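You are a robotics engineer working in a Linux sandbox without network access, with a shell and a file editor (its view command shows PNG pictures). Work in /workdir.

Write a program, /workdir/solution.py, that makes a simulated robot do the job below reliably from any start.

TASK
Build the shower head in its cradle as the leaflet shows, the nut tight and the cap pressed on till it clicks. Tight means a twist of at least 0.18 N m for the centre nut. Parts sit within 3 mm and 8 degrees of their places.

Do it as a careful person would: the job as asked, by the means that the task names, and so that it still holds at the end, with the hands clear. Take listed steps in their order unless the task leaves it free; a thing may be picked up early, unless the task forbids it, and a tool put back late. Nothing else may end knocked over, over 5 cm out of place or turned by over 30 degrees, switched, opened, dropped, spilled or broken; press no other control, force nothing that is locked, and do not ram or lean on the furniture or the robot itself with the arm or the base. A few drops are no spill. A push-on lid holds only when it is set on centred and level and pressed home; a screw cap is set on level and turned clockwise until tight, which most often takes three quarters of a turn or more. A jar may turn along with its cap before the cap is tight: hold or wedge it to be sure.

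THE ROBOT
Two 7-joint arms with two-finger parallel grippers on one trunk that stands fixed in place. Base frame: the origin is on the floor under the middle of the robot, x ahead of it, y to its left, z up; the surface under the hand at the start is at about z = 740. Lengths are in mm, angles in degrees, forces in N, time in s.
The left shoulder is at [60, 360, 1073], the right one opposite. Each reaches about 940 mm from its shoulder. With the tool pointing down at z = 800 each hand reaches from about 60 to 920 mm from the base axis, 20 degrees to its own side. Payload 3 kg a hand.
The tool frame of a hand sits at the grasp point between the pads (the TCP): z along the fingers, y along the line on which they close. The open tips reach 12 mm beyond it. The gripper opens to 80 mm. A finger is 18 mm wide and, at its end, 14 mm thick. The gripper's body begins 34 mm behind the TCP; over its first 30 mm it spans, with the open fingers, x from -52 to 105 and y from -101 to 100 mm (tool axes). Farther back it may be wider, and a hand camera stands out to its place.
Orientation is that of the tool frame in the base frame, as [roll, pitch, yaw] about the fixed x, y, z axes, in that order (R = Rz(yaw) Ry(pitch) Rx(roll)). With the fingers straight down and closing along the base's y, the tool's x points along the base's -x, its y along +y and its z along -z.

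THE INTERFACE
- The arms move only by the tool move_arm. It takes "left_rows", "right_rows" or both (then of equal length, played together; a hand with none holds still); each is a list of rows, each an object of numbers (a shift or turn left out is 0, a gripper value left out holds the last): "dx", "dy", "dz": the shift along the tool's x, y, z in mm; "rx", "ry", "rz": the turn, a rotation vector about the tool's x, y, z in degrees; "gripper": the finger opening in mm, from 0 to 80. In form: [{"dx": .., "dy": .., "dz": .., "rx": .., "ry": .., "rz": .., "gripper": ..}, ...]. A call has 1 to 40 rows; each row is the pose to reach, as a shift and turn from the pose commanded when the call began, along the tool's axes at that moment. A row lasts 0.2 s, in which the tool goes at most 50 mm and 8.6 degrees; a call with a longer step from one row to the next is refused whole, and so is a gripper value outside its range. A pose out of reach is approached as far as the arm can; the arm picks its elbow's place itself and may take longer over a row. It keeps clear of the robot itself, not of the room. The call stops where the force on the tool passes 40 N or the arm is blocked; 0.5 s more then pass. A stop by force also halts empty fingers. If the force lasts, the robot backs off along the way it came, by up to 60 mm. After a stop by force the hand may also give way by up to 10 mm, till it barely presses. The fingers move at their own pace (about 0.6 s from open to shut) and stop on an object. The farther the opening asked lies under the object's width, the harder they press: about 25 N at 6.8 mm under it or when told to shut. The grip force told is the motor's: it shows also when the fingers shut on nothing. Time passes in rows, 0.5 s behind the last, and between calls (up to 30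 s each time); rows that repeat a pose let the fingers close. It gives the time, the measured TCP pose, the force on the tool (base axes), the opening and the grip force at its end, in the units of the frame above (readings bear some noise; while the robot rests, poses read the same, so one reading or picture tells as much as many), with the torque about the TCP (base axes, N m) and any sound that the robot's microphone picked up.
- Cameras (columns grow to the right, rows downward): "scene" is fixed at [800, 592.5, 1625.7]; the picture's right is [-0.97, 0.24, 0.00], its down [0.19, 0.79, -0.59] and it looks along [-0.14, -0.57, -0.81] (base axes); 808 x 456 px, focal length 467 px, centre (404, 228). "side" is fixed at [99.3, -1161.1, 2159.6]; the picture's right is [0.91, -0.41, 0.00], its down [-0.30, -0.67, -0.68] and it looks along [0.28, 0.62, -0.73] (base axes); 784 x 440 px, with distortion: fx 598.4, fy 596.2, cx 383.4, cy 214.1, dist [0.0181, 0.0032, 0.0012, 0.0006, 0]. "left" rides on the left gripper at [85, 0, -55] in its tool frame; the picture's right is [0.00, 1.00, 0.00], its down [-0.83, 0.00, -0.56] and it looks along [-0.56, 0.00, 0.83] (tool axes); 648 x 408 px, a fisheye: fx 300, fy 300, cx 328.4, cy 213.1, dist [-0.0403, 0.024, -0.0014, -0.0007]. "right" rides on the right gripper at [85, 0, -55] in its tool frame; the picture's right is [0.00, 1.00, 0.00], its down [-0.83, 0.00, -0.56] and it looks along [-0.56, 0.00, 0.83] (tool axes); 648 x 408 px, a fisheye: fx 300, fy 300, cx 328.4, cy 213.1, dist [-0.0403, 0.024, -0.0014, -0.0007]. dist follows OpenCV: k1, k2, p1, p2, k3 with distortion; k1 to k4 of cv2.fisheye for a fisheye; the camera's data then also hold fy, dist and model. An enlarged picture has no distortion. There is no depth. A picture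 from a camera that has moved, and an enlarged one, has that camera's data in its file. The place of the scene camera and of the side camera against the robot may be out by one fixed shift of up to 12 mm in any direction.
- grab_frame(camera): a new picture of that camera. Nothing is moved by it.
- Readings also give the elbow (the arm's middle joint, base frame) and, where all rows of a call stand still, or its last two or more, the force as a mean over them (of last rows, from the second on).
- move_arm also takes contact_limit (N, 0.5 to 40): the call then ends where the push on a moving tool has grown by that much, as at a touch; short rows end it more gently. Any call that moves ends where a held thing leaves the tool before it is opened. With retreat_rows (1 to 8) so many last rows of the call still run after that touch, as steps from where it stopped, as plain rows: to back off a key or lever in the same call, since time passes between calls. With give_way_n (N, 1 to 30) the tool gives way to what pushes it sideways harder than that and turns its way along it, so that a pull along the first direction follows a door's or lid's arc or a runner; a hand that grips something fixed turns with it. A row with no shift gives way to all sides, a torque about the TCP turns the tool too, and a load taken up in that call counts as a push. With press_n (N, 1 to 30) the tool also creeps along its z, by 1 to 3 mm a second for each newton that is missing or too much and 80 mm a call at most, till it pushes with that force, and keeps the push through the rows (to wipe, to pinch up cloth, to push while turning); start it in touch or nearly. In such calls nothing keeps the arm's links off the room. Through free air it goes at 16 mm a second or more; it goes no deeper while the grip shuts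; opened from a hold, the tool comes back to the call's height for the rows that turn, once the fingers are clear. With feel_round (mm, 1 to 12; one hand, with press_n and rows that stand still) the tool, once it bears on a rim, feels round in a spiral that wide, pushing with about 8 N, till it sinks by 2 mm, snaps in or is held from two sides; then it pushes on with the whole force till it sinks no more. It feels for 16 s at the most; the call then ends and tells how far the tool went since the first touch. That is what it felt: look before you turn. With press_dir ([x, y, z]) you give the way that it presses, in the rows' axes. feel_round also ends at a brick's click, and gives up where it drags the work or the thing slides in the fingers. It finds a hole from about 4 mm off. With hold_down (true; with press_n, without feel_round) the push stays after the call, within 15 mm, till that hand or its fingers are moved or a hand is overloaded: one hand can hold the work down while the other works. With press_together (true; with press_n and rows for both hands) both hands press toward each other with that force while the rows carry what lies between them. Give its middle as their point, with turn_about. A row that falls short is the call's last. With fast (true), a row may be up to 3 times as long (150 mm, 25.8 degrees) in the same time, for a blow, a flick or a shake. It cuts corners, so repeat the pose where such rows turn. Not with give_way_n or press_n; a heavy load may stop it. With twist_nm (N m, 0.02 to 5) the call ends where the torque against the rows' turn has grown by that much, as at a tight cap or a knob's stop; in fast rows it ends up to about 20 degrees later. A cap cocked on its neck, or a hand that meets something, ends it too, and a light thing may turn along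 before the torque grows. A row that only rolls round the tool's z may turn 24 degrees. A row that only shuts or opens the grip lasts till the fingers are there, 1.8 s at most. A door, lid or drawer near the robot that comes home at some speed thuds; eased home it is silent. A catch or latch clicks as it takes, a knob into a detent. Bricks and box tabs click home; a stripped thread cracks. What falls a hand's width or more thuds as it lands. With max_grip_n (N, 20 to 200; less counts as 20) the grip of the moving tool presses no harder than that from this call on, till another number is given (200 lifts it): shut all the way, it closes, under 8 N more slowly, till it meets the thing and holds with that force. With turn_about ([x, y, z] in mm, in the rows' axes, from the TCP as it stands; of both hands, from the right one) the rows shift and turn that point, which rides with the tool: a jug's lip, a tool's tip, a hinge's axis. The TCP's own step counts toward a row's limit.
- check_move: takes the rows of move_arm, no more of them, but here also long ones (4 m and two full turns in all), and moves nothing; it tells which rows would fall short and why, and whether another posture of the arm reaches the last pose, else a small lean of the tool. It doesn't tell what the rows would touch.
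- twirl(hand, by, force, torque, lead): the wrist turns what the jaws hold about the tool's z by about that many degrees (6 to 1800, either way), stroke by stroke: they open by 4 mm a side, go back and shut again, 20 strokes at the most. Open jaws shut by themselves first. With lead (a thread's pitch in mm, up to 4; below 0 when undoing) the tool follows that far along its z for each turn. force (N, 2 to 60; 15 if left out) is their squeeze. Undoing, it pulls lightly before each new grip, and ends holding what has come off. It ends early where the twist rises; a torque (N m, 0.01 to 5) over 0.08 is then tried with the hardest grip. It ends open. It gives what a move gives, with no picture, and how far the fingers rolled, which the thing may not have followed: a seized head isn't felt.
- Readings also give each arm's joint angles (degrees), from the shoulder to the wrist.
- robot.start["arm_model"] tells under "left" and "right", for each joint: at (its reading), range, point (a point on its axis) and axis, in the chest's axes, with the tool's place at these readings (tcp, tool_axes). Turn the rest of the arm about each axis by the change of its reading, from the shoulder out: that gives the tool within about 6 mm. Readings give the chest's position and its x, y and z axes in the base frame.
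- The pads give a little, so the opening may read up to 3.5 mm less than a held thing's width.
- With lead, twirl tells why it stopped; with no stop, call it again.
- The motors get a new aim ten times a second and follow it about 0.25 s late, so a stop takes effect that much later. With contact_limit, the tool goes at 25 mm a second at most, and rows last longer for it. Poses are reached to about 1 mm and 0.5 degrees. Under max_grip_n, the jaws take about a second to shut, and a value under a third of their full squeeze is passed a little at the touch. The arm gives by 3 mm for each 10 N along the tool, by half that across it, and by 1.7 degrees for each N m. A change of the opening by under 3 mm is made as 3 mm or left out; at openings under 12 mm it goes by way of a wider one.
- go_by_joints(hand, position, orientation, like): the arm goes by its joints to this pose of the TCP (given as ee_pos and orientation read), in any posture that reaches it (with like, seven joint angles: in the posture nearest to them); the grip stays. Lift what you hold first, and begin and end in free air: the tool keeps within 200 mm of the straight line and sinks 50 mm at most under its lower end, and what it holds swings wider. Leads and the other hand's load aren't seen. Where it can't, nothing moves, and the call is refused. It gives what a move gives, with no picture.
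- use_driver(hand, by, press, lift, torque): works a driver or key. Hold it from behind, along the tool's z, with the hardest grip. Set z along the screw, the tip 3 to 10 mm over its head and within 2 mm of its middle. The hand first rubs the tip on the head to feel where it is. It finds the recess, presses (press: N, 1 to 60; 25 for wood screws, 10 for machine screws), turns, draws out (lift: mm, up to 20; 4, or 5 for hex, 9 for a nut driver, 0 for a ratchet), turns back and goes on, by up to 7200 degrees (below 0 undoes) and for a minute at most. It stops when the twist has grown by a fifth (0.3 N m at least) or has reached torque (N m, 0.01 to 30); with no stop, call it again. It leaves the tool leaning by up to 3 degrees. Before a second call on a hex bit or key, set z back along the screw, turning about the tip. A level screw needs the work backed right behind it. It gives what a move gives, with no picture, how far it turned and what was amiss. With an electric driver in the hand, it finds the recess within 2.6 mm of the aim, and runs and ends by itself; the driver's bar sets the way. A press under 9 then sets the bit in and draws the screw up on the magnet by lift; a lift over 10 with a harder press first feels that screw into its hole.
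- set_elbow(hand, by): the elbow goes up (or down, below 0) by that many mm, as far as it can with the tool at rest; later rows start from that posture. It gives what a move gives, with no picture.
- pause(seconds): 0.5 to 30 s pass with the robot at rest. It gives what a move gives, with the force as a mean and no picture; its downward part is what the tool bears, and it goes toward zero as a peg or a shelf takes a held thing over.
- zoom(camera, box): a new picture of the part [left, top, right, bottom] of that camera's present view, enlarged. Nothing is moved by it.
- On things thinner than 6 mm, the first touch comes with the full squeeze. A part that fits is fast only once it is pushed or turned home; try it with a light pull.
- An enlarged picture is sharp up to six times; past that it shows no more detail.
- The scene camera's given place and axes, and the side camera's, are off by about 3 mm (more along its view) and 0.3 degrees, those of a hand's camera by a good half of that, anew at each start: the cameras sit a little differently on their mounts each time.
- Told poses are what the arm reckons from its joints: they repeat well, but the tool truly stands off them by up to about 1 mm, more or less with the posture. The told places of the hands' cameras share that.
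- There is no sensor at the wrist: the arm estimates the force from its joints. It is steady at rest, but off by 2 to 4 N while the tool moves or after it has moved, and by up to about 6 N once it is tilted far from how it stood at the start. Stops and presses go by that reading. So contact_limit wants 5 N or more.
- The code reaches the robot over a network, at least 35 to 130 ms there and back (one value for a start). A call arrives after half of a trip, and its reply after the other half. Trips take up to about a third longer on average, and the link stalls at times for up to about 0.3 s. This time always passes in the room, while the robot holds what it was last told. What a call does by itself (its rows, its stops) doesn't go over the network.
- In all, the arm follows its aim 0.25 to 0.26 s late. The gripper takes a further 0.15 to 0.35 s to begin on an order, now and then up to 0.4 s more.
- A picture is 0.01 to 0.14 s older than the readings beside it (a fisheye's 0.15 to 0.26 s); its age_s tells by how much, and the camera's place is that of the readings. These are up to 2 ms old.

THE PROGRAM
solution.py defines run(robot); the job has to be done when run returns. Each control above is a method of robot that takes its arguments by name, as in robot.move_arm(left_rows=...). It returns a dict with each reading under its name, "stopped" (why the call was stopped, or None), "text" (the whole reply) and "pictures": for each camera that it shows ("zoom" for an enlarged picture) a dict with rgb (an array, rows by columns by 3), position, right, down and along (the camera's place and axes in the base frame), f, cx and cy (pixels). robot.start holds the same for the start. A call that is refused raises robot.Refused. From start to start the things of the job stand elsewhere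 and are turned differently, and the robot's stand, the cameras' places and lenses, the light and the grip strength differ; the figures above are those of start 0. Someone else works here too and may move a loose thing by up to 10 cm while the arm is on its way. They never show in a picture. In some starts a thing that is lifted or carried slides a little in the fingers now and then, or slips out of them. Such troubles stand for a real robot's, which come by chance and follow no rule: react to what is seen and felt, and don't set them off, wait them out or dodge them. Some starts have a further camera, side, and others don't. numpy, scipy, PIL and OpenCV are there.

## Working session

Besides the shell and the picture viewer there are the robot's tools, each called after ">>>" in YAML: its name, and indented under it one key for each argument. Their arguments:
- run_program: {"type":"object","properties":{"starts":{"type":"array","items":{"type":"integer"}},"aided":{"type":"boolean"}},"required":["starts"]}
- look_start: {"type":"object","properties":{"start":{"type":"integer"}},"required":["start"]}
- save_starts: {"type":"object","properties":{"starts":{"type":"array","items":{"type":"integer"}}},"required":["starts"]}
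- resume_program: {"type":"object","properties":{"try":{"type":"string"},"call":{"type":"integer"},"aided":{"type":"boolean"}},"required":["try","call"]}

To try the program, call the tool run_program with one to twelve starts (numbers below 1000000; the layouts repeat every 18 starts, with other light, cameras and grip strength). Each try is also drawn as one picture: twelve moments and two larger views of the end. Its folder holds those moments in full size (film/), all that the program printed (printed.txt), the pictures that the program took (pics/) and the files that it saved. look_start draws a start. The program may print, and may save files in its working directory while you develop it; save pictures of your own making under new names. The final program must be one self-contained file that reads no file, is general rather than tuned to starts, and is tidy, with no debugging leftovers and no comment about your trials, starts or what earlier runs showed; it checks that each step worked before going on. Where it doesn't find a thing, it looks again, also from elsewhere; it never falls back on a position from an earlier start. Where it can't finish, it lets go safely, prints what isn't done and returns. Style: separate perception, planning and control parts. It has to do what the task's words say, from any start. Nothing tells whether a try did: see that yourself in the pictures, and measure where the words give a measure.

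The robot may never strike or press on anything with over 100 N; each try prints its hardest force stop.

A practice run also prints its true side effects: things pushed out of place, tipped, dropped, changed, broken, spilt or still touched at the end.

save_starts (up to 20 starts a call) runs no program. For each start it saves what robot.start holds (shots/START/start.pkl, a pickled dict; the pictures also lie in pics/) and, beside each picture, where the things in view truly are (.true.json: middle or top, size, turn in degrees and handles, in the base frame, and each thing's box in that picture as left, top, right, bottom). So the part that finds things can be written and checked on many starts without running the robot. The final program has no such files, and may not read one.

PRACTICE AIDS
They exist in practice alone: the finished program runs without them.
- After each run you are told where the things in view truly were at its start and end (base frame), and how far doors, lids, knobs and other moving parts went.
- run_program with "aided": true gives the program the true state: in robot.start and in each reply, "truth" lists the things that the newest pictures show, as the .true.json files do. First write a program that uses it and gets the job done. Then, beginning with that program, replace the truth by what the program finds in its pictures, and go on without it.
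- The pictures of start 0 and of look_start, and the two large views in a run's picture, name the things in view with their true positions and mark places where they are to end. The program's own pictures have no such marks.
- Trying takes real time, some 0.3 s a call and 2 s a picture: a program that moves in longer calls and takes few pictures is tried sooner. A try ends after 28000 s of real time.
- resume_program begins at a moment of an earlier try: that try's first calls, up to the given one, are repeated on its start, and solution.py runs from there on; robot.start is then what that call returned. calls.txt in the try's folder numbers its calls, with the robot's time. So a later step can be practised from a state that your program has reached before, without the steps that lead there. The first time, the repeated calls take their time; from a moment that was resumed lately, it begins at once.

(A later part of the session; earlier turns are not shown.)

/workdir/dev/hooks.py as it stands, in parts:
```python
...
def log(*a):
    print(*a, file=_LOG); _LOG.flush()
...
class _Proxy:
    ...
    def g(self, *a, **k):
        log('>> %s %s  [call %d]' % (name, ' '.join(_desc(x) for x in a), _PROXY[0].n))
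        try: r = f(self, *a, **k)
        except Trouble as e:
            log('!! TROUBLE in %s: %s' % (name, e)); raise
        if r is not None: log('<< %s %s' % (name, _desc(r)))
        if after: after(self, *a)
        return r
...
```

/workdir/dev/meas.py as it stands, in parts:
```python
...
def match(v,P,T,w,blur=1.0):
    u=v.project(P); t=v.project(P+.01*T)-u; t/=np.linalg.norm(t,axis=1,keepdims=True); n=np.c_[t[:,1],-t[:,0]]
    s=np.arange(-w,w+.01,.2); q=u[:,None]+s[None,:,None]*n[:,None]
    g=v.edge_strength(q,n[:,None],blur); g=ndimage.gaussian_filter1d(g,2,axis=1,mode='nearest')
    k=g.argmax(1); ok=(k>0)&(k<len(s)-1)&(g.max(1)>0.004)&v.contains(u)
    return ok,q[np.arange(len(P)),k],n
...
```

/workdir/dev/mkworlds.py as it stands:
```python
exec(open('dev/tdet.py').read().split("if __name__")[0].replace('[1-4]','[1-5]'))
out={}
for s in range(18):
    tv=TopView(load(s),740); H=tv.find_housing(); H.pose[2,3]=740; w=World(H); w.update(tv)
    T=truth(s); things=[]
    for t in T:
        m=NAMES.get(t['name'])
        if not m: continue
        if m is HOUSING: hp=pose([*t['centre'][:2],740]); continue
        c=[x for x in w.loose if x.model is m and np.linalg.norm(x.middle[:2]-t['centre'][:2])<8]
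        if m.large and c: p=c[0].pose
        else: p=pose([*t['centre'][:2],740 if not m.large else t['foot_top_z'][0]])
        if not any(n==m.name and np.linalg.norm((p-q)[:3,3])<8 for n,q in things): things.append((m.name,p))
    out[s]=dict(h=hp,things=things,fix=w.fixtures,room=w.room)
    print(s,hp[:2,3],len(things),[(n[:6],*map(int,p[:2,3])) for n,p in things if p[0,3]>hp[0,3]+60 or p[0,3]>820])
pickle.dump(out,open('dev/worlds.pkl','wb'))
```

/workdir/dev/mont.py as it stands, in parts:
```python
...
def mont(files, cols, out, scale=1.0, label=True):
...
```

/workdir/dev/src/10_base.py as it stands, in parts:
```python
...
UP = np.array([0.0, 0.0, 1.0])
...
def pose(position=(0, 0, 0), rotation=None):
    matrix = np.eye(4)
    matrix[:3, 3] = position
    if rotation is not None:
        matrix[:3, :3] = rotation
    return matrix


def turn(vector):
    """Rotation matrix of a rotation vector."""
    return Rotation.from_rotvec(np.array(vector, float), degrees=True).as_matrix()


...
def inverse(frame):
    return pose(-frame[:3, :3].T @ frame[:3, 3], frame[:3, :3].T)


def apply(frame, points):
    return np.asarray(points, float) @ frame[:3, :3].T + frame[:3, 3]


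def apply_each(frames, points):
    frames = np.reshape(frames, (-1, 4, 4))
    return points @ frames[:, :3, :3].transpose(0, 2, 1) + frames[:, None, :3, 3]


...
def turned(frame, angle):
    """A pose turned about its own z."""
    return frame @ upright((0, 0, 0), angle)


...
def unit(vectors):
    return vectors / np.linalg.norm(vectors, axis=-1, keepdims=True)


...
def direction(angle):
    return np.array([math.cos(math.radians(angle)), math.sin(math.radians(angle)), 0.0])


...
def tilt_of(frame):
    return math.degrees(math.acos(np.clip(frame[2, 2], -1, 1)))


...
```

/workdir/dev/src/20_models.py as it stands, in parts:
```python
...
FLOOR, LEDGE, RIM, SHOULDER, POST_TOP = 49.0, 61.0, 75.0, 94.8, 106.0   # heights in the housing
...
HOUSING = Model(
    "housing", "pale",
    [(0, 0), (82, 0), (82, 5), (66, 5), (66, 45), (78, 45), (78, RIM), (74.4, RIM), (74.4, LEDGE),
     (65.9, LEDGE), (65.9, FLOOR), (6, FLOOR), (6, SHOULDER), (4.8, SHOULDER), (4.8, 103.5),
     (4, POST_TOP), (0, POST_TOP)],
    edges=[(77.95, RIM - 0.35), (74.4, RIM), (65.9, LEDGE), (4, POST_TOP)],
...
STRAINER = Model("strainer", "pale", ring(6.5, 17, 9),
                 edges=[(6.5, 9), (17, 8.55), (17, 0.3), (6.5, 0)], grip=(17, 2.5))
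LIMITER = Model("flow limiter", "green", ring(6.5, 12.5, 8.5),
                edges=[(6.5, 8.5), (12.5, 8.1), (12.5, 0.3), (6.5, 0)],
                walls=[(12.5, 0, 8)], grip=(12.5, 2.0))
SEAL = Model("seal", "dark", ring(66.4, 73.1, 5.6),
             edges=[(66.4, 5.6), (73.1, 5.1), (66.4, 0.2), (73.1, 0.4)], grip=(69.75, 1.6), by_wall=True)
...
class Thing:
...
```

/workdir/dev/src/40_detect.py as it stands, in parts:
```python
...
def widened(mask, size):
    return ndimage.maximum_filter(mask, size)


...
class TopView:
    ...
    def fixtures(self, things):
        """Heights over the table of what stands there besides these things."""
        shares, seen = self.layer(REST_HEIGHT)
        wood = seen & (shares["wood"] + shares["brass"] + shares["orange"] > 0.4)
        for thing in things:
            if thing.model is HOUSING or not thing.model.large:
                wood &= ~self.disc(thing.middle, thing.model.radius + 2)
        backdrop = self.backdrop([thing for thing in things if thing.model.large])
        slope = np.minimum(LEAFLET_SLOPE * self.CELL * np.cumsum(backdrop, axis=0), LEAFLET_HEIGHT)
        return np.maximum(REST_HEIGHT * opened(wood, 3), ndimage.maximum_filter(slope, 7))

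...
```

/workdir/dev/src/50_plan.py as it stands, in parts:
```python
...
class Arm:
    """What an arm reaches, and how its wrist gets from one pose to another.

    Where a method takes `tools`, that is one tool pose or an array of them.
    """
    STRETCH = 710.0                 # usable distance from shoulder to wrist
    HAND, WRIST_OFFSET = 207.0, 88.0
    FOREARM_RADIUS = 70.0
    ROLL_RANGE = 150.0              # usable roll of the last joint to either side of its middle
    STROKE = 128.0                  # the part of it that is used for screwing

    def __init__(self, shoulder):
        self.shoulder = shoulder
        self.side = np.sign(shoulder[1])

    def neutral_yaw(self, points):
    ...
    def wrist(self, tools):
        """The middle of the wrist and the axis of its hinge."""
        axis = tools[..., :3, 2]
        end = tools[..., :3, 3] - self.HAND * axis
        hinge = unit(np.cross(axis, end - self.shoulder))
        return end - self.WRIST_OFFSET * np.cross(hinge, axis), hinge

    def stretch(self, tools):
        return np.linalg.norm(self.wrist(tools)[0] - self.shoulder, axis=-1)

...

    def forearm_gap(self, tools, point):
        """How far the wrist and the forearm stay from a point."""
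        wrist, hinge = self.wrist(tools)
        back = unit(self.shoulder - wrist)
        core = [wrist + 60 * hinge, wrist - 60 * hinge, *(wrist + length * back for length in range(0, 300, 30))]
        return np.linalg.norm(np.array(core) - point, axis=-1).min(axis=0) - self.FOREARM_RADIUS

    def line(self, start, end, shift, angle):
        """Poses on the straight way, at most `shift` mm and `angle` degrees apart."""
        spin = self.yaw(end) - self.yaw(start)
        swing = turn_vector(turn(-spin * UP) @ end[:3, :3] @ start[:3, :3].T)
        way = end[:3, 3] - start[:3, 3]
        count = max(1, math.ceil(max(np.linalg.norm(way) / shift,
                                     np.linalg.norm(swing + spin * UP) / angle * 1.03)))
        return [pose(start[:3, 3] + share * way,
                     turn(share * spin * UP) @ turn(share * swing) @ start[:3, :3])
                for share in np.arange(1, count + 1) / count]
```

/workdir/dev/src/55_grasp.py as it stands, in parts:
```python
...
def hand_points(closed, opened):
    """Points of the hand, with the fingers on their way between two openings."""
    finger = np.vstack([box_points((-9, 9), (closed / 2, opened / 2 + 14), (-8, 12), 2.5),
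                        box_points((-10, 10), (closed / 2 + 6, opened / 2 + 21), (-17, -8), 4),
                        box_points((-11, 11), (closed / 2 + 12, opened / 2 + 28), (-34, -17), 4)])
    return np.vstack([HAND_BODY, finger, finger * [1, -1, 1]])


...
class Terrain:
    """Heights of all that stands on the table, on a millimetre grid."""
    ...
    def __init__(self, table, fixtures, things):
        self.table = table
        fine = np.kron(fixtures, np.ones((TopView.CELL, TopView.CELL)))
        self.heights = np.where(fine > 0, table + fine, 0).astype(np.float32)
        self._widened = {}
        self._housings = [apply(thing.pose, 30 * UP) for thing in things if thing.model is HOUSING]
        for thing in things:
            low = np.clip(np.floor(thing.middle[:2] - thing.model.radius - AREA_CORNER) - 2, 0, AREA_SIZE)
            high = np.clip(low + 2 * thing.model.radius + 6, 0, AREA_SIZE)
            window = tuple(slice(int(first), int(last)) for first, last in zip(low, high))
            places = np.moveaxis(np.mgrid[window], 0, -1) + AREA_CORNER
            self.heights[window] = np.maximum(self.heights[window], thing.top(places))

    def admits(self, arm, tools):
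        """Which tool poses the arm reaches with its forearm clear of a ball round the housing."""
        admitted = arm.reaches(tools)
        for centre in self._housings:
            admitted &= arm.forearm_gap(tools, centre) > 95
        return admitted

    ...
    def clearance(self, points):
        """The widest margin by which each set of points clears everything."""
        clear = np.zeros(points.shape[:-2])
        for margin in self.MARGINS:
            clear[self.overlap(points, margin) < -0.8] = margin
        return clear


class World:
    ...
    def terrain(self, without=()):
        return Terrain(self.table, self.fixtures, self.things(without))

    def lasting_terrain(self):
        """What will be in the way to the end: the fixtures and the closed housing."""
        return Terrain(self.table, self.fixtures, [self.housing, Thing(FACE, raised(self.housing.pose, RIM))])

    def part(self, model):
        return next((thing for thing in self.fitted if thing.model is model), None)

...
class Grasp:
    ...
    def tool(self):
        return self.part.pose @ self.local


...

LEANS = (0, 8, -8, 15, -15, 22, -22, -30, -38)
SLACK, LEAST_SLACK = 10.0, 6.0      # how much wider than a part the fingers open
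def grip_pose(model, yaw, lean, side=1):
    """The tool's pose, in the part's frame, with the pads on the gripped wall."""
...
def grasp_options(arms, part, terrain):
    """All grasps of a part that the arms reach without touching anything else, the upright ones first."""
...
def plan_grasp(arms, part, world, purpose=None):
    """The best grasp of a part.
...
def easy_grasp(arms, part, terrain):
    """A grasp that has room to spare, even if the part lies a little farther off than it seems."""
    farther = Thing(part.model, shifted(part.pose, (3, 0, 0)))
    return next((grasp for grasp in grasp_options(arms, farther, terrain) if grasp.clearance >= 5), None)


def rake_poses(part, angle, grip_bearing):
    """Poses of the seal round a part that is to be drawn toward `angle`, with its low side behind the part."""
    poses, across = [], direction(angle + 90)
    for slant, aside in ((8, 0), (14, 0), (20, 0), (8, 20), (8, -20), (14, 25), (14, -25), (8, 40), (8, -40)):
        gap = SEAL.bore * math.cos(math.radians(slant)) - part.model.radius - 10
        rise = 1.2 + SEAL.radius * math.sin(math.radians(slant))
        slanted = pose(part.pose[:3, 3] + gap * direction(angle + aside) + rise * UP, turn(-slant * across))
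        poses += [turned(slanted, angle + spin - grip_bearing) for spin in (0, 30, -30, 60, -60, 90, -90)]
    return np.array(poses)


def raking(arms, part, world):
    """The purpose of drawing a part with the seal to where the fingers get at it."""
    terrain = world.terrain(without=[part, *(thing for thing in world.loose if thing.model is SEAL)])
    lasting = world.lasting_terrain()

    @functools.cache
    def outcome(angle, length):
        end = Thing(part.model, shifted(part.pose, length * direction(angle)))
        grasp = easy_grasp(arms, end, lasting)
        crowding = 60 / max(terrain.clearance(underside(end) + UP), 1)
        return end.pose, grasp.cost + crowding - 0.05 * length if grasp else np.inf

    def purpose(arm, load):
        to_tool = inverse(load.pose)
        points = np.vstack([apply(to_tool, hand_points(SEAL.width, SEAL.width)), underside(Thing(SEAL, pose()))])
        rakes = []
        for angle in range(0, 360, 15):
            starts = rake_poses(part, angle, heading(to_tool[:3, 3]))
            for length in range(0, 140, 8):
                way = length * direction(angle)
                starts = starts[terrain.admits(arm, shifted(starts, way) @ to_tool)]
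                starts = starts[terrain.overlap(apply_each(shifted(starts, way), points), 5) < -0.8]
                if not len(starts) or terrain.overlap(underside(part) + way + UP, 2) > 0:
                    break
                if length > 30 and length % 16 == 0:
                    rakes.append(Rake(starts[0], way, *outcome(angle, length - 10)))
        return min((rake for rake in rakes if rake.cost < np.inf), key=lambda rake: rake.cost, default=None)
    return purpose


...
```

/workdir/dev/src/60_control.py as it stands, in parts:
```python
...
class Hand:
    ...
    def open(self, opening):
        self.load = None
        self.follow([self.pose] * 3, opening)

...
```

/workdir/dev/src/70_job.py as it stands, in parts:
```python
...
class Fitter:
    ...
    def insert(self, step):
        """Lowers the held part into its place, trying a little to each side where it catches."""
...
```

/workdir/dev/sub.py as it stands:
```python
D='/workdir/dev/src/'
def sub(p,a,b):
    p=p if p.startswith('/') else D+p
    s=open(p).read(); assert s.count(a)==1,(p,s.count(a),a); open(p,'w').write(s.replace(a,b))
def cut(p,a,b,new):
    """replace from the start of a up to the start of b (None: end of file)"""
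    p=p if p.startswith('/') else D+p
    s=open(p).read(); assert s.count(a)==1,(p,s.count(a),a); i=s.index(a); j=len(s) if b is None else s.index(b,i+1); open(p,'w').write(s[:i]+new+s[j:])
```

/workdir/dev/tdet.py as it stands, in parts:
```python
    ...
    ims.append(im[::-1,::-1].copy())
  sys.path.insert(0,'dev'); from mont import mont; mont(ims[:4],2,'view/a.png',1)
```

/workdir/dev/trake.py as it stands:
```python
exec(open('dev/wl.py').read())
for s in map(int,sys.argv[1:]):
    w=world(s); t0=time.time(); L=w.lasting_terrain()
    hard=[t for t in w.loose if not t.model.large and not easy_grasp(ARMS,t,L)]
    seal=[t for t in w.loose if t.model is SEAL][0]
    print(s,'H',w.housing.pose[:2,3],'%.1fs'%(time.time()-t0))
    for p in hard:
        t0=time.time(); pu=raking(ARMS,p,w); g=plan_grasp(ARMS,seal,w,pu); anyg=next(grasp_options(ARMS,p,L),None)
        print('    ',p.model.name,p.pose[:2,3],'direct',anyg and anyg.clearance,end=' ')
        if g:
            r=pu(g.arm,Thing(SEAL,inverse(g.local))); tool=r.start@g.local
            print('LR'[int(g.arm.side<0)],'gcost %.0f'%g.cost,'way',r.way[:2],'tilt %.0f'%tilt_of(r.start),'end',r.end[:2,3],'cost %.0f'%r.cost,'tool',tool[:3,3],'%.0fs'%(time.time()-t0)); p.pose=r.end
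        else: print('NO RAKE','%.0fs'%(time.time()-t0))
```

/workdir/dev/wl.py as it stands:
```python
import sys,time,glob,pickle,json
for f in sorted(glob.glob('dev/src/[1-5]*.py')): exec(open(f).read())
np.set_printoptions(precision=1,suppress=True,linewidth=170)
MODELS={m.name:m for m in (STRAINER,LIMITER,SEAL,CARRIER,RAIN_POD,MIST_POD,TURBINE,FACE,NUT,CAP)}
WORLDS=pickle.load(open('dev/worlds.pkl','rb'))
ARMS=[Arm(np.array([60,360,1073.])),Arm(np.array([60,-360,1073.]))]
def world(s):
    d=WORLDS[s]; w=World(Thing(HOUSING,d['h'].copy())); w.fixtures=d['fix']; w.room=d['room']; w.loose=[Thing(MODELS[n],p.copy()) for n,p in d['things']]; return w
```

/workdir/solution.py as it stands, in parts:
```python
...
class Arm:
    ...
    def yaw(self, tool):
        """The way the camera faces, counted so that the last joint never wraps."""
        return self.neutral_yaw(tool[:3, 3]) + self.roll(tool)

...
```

```bash
cd /workdir; cat > /tmp/fa.py <<'E'
exec(open('dev/wl.py').read())
import re
rows=[]
for f in sorted(glob.glob('runs/01[79]_start*/log.txt')):
    s=int(f.split('start')[1].split('/')[0]); H=WORLDS[s%18]['h'][:3,3]
    for l in open(f):
        m=re.match(r'#(\d+) t=\S+ ([LR]) .*-> (\[.*?\]) (\[.*?\])',l)
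        if not m: continue
        arm=ARMS[m[2]=='R']; t=pose(eval(m[3]),Rotation.from_euler('xyz',eval(m[4]),degrees=True).as_matrix())
        W,hg=arm.wrist(t); b=unit(arm.shoulder-W); P=W+np.outer(np.arange(0,300,5),b); q=H+106*UP
        d=np.linalg.norm(P-q,axis=1); i=d.argmin()
        if d[i]<125: rows.append((round(d[i]),s,m[1],m[2],'along',i*5,'hinge',round((q-P[i])@hg),'ball',round(float(arm.forearm_gap(t,H+30*UP))),'stretch',round(float(arm.stretch(t))),'CONTACT' if 'leant' in l else ''))
for r in sorted(rows)[:40]: print(*r)
for s in (1,5,10,13,17):
    w=world(s); f=w.fixtures; j=int((w.housing.pose[1,3]+50+720)/2); print(s,'leaflet edge',220+2*np.argmax(f[:,j]*(np.arange(470)>290)>0))
E
python3 /tmp/fa.py
```

```text
62 10 311 R along 30 hinge -13 ball 58 stretch 708 CONTACT
62 10 348 R along 30 hinge -13 ball 57 stretch 709 CONTACT
64 10 164 R along 25 hinge -15 ball 59 stretch 707 CONTACT
64 10 201 R along 25 hinge -15 ball 60 stretch 706 CONTACT
64 10 238 R along 25 hinge -14 ball 59 stretch 707 CONTACT
65 10 127 R along 25 hinge -16 ball 60 stretch 706 CONTACT
71 10 310 R along 20 hinge -20 ball 65 stretch 702 
71 10 347 R along 20 hinge -20 ball 65 stretch 701 
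72 10 126 R along 20 hinge -20 ball 65 stretch 702 
72 10 200 R along 20 hinge -20 ball 66 stretch 702 
72 10 237 R along 25 hinge -20 ball 66 stretch 703 
73 10 163 R along 20 hinge -20 ball 67 stretch 702 
75 10 274 R along 15 hinge -21 ball 71 stretch 696 CONTACT
94 10 272 R along 15 hinge -27 ball 90 stretch 691 
98 10 198 R along 15 hinge -31 ball 91 stretch 694 
98 10 235 R along 15 hinge -30 ball 91 stretch 692 
99 6 68 R along 10 hinge -35 ball 99 stretch 687 
99 6 69 R along 10 hinge -35 ball 100 stretch 687 
99 6 70 R along 10 hinge -35 ball 100 stretch 687 
99 10 161 R along 20 hinge -30 ball 92 stretch 694 
99 10 345 R along 15 hinge -32 ball 92 stretch 693 
100 10 124 R along 20 hinge -30 ball 93 stretch 694 
100 10 308 R along 20 hinge -30 ball 93 stretch 694 
113 1 87 L along 0 hinge 110 ball 50 stretch 704 
113 1 88 L along 0 hinge 110 ball 50 stretch 704 
113 1 89 L along 0 hinge 110 ball 50 stretch 704 
114 6 71 R along 10 hinge -34 ball 115 stretch 684 
121 1 90 L along 0 hinge 115 ball 64 stretch 701 
123 4 204 R along 35 hinge -25 ball 128 stretch 709 
123 4 205 R along 35 hinge -25 ball 128 stretch 709 
123 4 206 R along 35 hinge -25 ball 128 stretch 709 
124 2 334 L along 15 hinge 43 ball 121 stretch 707 
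124 2 335 L along 15 hinge 43 ball 121 stretch 707 
124 2 336 L along 15 hinge 43 ball 121 stretch 707 
1 leaflet edge 902
5 leaflet edge 900
10 leaflet edge 896
13 leaflet edge 860
17 leaflet edge 926
```

```bash
cd /workdir; cat > /tmp/e.py <<'E'
from sub import *
cut('50_plan.py','    def forearm_gap','    def line(','''    def forearm_gap(self, tools, points):
        """How far the wrist and the forearm, which bulges to the left, stay from these points."""
        wrist, hinge = self.wrist(tools)
        back = unit(self.shoulder - wrist)
        core = np.array([wrist + length * back - left * hinge
                         for left, reach in ((0, 300), (35, 150), (70, 120)) for length in range(0, reach, 30)])
        return np.linalg.norm(core[..., None, :] - points, axis=-1).min(axis=(0, -1)) - self.FOREARM_RADIUS

''')
sub('50_plan.py','FOREARM_RADIUS = 70.0','FOREARM_RADIUS = 62.0')
sub('55_grasp.py','''        self._housings = [apply(thing.pose, 30 * UP) for thing in things if thing.model is HOUSING]
''','''        crown = [POST_TOP * UP, *(HOUSING.radius * direction(angle) + RIM * UP for angle in range(0, 360, 20))]
        self._crowns = [apply(thing.pose, crown) for thing in things if thing.model is HOUSING]
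''')
sub('55_grasp.py','''clear of a ball round the housing."""''','''clear of the housing."""''')
sub('55_grasp.py','''        for centre in self._housings:
            admitted &= arm.forearm_gap(tools, centre) > 95''','''        for crown in self._crowns:
            admitted &= arm.forearm_gap(tools, crown) > 16''')
E
PYTHONPATH=dev python3 /tmp/e.py; sed -i "s/round(float(arm.forearm_gap(t,H+30\*UP)))/round(float(arm.forearm_gap(t,Terrain(740,np.zeros(TopView.SHAPE),[Thing(HOUSING,pose(H))])._crowns[0])))/" /tmp/fa.py; python3 /tmp/fa.py | awk '$10<45' | head -40
```

```text
62 10 311 R along 30 hinge -13 ball -8 stretch 708 CONTACT
62 10 348 R along 30 hinge -13 ball -9 stretch 709 CONTACT
64 10 164 R along 25 hinge -15 ball -6 stretch 707 CONTACT
64 10 201 R along 25 hinge -15 ball -5 stretch 706 CONTACT
64 10 238 R along 25 hinge -14 ball -6 stretch 707 CONTACT
65 10 127 R along 25 hinge -16 ball -5 stretch 706 CONTACT
71 10 310 R along 20 hinge -20 ball 2 stretch 702 
71 10 347 R along 20 hinge -20 ball 3 stretch 701 
72 10 126 R along 20 hinge -20 ball 3 stretch 702 
72 10 200 R along 20 hinge -20 ball 4 stretch 702 
72 10 237 R along 25 hinge -20 ball 3 stretch 703 
73 10 163 R along 20 hinge -20 ball 4 stretch 702 
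75 10 274 R along 15 hinge -21 ball 12 stretch 696 CONTACT
94 10 272 R along 15 hinge -27 ball 30 stretch 691 
98 10 198 R along 15 hinge -31 ball 32 stretch 694 
98 10 235 R along 15 hinge -30 ball 33 stretch 692 
99 6 68 R along 10 hinge -35 ball 31 stretch 687 
99 6 69 R along 10 hinge -35 ball 32 stretch 687 
99 6 70 R along 10 hinge -35 ball 32 stretch 687 
99 10 161 R along 20 hinge -30 ball 33 stretch 694 
99 10 345 R along 15 hinge -32 ball 33 stretch 693 
100 10 124 R along 20 hinge -30 ball 34 stretch 694 
100 10 308 R along 20 hinge -30 ball 34 stretch 694 
113 1 87 L along 0 hinge 110 ball 27 stretch 704 
113 1 88 L along 0 hinge 110 ball 27 stretch 704 
113 1 89 L along 0 hinge 110 ball 27 stretch 704 
121 1 90 L along 0 hinge 115 ball 41 stretch 701 
1 leaflet edge 902
5 leaflet edge 900
10 leaflet edge 896
13 leaflet edge 860
17 leaflet edge 926
```

```bash
cd /workdir; cat > /tmp/e.py <<'E'
from sub import *
sub('55_grasp.py','crown) > 16','crown) > 20')
sub('40_detect.py','ndimage.maximum_filter(slope, 7)','widened(slope, 3)')
sub('55_grasp.py','part.model.radius - 10\n','part.model.radius - 8\n')
E
PYTHONPATH=dev python3 /tmp/e.py; python3 dev/mkworlds.py >/dev/null;  (python3 dev/trake.py 0 1 2 3 4 5 6 7 8 9 > /tmp/a.txt &  python3 dev/trake.py 10 11 12 13 14 15 16 17 > /tmp/b.txt; wait); cat /tmp/a.txt /tmp/b.txt | grep -B1 "^  "; cat > dev/wview.py <<'E'
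exec(open('dev/wl.py').read()); sys.path.insert(0,'dev'); from mont import mont
ims=[]
for s in map(int,sys.argv[1:]):
    w=world(s); h=w.terrain().heights; im=cv2.applyColorMap(np.uint8(np.clip((h-740),0,100)**.5*25*(h>0)),cv2.COLORMAP_TURBO)
    y=int(w.housing.pose[1,3])+720; im=im[300:800,y-330:y+330][::-1,::-1].copy(); cv2.putText(im,str(s),(5,25),0,.8,(255,255,255),2); ims.append(im)
mont(ims,2,'view/a.png',1)
E
python3 dev/wview.py 1 10 13 17
```

```text
1 H [650.   0.] 0.5s
     rain pod [784.   8.] direct None L gcost 3 way [12.4 46.4] tilt 14 end [793.8  44.7] cost 18 tool [791.9 103.  786.7] 6s
--
6 H [ 650. -100.] 0.4s
     turbine [ 932. -351.] direct None R gcost 14 way [ -29.  -108.2] tilt 14 end [ 905.6 -449.5] cost 12 tool [ 844.7 -354.4  772.8] 6s
--
10 H [ 650. -100.] 0.4s
     flow limiter [867. -30.] direct None NO RAKE 4s
--
12 H [750.   0.] 0.6s
     rain pod [880. -48.] direct None R gcost 31 way [-20.7 -77.3] tilt 14 end [ 861.9 -115.6] cost 25 tool [ 870.8 -151.5  791.4] 4s
13 H [650.  50.] 0.5s
     strainer [782.  20.] direct None NO RAKE 5s
--
15 H [ 700. -100.] 0.5s
     mist pod [ 825. -127.] direct None R gcost 10 way [  -0. -112.] tilt 14 end [ 825. -229.] cost 6 tool [ 808.1 -220.8  786.7] 4s
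     centre nut [820. -38.] direct None L gcost 10 way [12.4 46.4] tilt 14 end [829.8  -1.3] cost 29 tool [780.2  47.  781.2] 6s
16 H [700. -50.] 0.4s
     flow limiter [858.  29.] direct None L gcost 9 way [-12.4  46.4] tilt 14 end [848.2  65.7] cost 25 tool [763.5  76.4 781.2] 4s
     mist pod [831. -55.] direct None R gcost 16 way [ 24.  -41.6] tilt 20 end [850.  -87.9] cost 22 tool [ 846.9 -152.3  800.3] 5s
17 H [700. -50.] 0.3s
     flow limiter [830. -23.] direct None NO RAKE 4s
```

View /workdir/view/a.png

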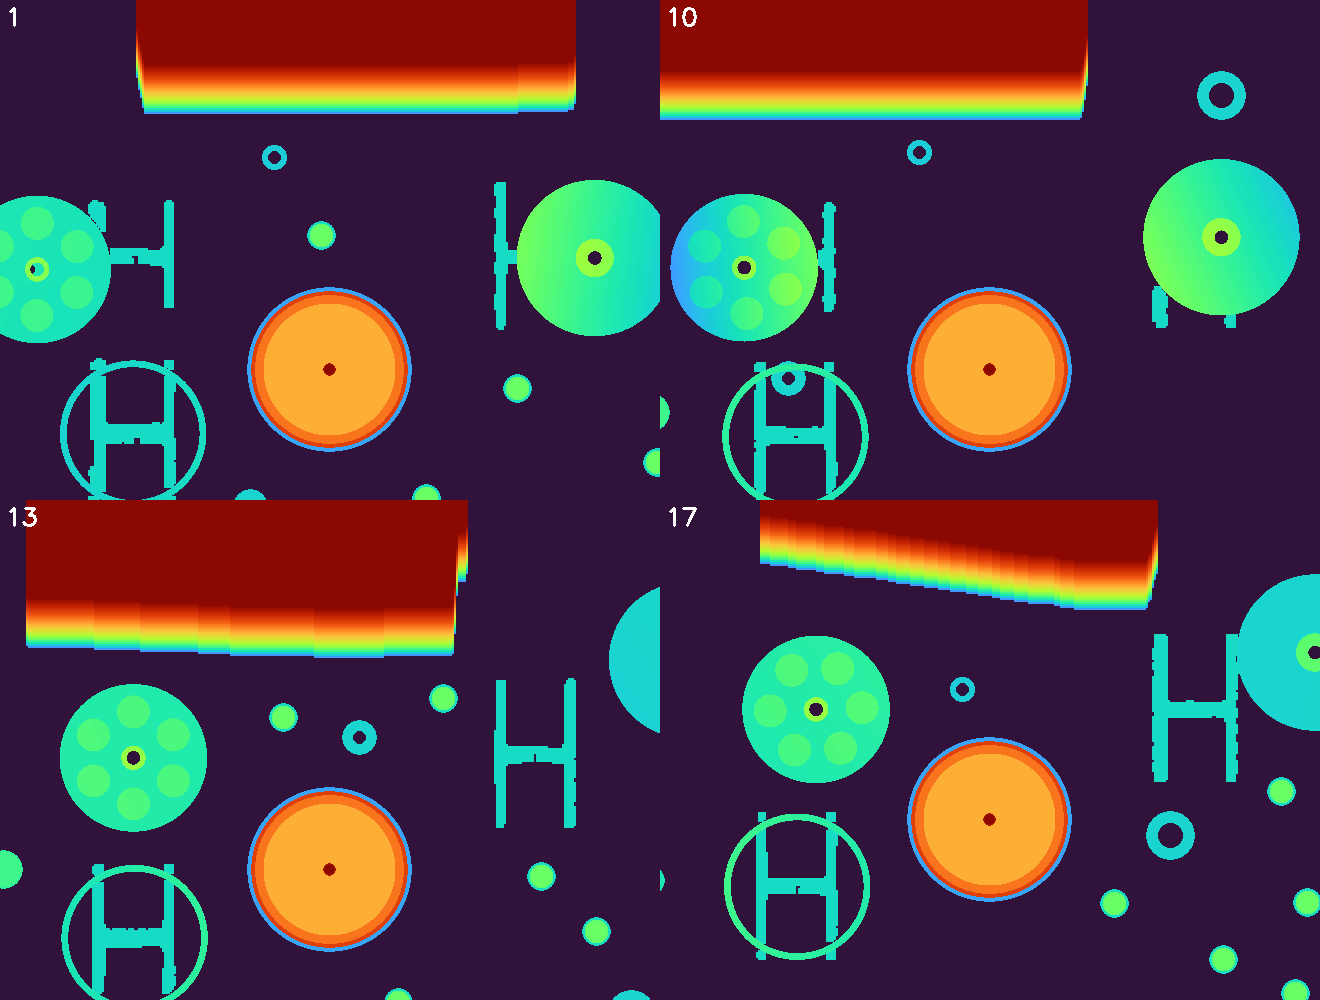

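```bash
cd /workdir; cat > /tmp/t.py <<'E'
exec(open('dev/wl.py').read())
src=open('dev/src/55_grasp.py').read()
def fine(w,p):
    L=w.lasting_terrain() if p.model not in (STRAINER,LIMITER) else Terrain(740,w.fixtures,[w.housing]); m=p.model; out=[]
    for off in (0,4,-4):
      for lean in range(-44,27,2):
        for arm in ARMS:
            T=p.pose@np.array([grip_pose(m,y,lean)@pose([off,0,0]) for y in range(0,360,3)]); T[:,2,3]+=abs(np.sin(np.radians(lean))*off)
            T=T[L.admits(arm,T)]
            if len(T):
                c=L.clearance(apply_each(T,hand_points(m.width,m.width+8)))
                out+=[(-int(cc),abs(off),'LR'[int(arm.side<0)],lean,round(float(arm.yaw(t))),off) for cc,t in zip(c,T) if cc]
    return len(out),sorted(out)[:2],sorted(o for o in out if o[1]==0)[:1]
for s,name,xy in [(1,'rain pod',(784,8)),(10,'flow limiter',(867,-30)),(13,'strainer',(782,20)),(17,'flow limiter',(830,-23)),(15,'mist pod',(825,-127)),(15,'centre nut',(820,-38)),(16,'mist pod',(831,-55)),(16,'flow limiter',(858,29)),(6,'turbine',(932,-351)),(12,'rain pod',(880,-48))]:
    w=world(s); p=min(w.loose,key=lambda t:np.linalg.norm(t.pose[:2,3]-xy)); print(s,name,'fine',fine(w,p))
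    if s in (10,13,17):
      w.loose=[t for t in w.loose if t is p or t.model is SEAL]; seal=[t for t in w.loose if t.model is SEAL][0]
      pu=raking(ARMS,p,w); g=plan_grasp(ARMS,seal,w,pu)
      if g: r=pu(g.arm,Thing(SEAL,inverse(g.local))); print('   alone:','LR'[int(g.arm.side<0)],r.way,r.end[:2,3],r.cost)
E
python3 /tmp/t.py
```

```text
1 rain pod fine (1, [(-3, 4, 'L', -6, -213, 4)], [])
10 flow limiter fine (0, [], [])
13 strainer fine (16, [(-5, 0, 'L', 4, -12, 0), (-5, 4, 'L', 2, -15, 4)], [(-5, 0, 'L', 4, -12, 0)])
17 flow limiter fine (0, [], [])
   alone: L [  0. 128.   0.] [830.  95.] 15.094317674185865
15 mist pod fine (0, [], [])
15 centre nut fine (0, [], [])
16 mist pod fine (0, [], [])
16 flow limiter fine (28, [(-8, 0, 'L', -32, -174, 0), (-8, 4, 'L', -36, -174, 4)], [(-8, 0, 'L', -32, -174, 0)])
6 turbine fine (0, [], [])
12 rain pod fine (0, [], [])
```

```bash
cd /workdir; cat > /tmp/e.py <<'E'
from sub import *
cut('55_grasp.py','def rake_poses','def raking','''def rake_poses(part, angle, grip_bearing):
    """Poses of the seal round a part that is to be drawn toward `angle`, the roomy ones first.

    The seal is slanted: low behind the part, high on the side where it is gripped.
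    """
    poses, across = [], direction(angle + 90)
    shapes = [(8, 0), (14, 0), (20, 0), (20, 15), (14, 25), (8, 20), (8, 35), (6, 48)]
    for gap, (slant, aside), side in itertools.product((10, 5.5), shapes, (1, -1)):
        if aside or side > 0:
            offset = (SEAL.bore * math.cos(math.radians(slant)) - part.model.radius - gap) * direction(angle + side * aside)
            rise = 1.2 + SEAL.radius * math.sin(math.radians(slant))
            slanted = pose(part.pose[:3, 3] + offset + rise * UP, turn(-slant * across))
            poses += [turned(slanted, angle + spin - grip_bearing) for spin in (0, 30, -30, 60, -60, 90, -90)]
    return np.array(poses)


''')
sub('55_grasp.py','points), 5) < -0.8]','points), 4) < -0.8]')
sub('55_grasp.py','LEANS = (0, 8, -8, 15, -15, 22, -22, -30, -38)','LEANS = (0, 4, -4, 8, -8, 12, -12, 17, -17, 22, -22, -27, -32, -38)')
E
PYTHONPATH=dev python3 /tmp/e.py; cat > dev/trake.py <<'E'
exec(open('dev/wl.py').read())
for s in map(int,sys.argv[1:]):
    w=world(s); t0=time.time(); L=w.lasting_terrain()
    hard=[t for t in w.loose if not t.model.large and not easy_grasp(ARMS,t,L)]
    seal=[t for t in w.loose if t.model is SEAL][0]
    print(s,'H',w.housing.pose[:2,3],'%.1fs'%(time.time()-t0))
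    for p in hard:
      for alone in (0,1):
        keep=w.loose
        if alone: w.loose=[p,seal]
        t0=time.time(); pu=raking(ARMS,p,w); g=plan_grasp(ARMS,seal,w,pu); anyg=next(grasp_options(ARMS,p,L),None); w.loose=keep
        print('    ',p.model.name,p.pose[:2,3],'alone' if alone else '','direct',anyg and anyg.clearance,end=' ')
        if g:
            r=pu(g.arm,Thing(SEAL,inverse(g.local))); tool=r.start@g.local
            print('LR'[int(g.arm.side<0)],'gcost %.0f'%g.cost,'way',r.way[:2],'tilt %.0f'%tilt_of(r.start),'end',r.end[:2,3],'cost %.0f'%r.cost,'tool',tool[:3,3],'%.0fs'%(time.time()-t0)); p.pose=r.end; break
        else: print('NO RAKE','%.0fs'%(time.time()-t0))
E
(python3 dev/trake.py 0 1 2 3 4 5 6 7 8 9 10 11 12 > /tmp/a.txt &  python3 dev/trake.py 13 14 15 16 17 > /tmp/b.txt; wait); cat /tmp/a.txt /tmp/b.txt | grep -B1 "^  "
```

```text
1 H [650.   0.] 0.6s
     rain pod [784.   8.]  direct None R gcost 13 way [  -0. -128.] tilt 14 end [ 784. -110.] cost 7 tool [768.1 -88.  786.7] 15s
--
6 H [ 650. -100.] 0.4s
     turbine [ 932. -351.]  direct None R gcost 16 way [-56. -97.] tilt 14 end [ 881.  -439.3] cost 7 tool [ 848.4 -330.5  773.3] 11s
--
10 H [ 650. -100.] 0.4s
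     flow limiter [867. -30.]  direct None R gcost 14 way [ -29.  -108.2] tilt 6 end [ 840.6 -128.5] cost 13 tool [ 806.6 -117.4  770.4] 9s
--
12 H [750.   0.] 0.9s
     rain pod [880. -48.]  direct None R gcost 21 way [ 24.8 -92.7] tilt 20 end [ 902.3 -131.1] cost 30 tool [ 811.2 -103.9  780.6] 8s
13 H [650.  50.] 0.6s
     strainer [782.  20.]  direct None L gcost 7 way [ -0. -64.] tilt 20 end [782. -34.] cost 18 tool [756.3 -66.1 800.3] 13s
--
15 H [ 700. -100.] 0.6s
     mist pod [ 825. -127.]  direct None R gcost 10 way [  -0. -112.] tilt 14 end [ 825. -229.] cost 6 tool [ 807.2 -219.   786.7] 8s
     centre nut [820. -38.]  direct None L gcost 6 way [12.4 46.4] tilt 20 end [829.8  -1.3] cost 29 tool [768.9  46.7 790.9] 17s
16 H [700. -50.] 0.5s
     flow limiter [858.  29.]  direct None L gcost 5 way [-12.4  46.4] tilt 14 end [848.2  65.7] cost 25 tool [780.2 109.  786.7] 11s
     mist pod [831. -55.]  direct None R gcost 12 way [ 32.  -55.4] tilt 20 end [ 858.  -101.8] cost 20 tool [ 819.9 -136.7  790.9] 13s
17 H [700. -50.] 0.3s
     flow limiter [830. -23.]  direct None NO RAKE 11s
     flow limiter [830. -23.] alone direct None L gcost 12 way [-33.1 123.6] tilt 14 end [799.5  91. ] cost 10 tool [821.5  84.6 790.6] 11s
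```

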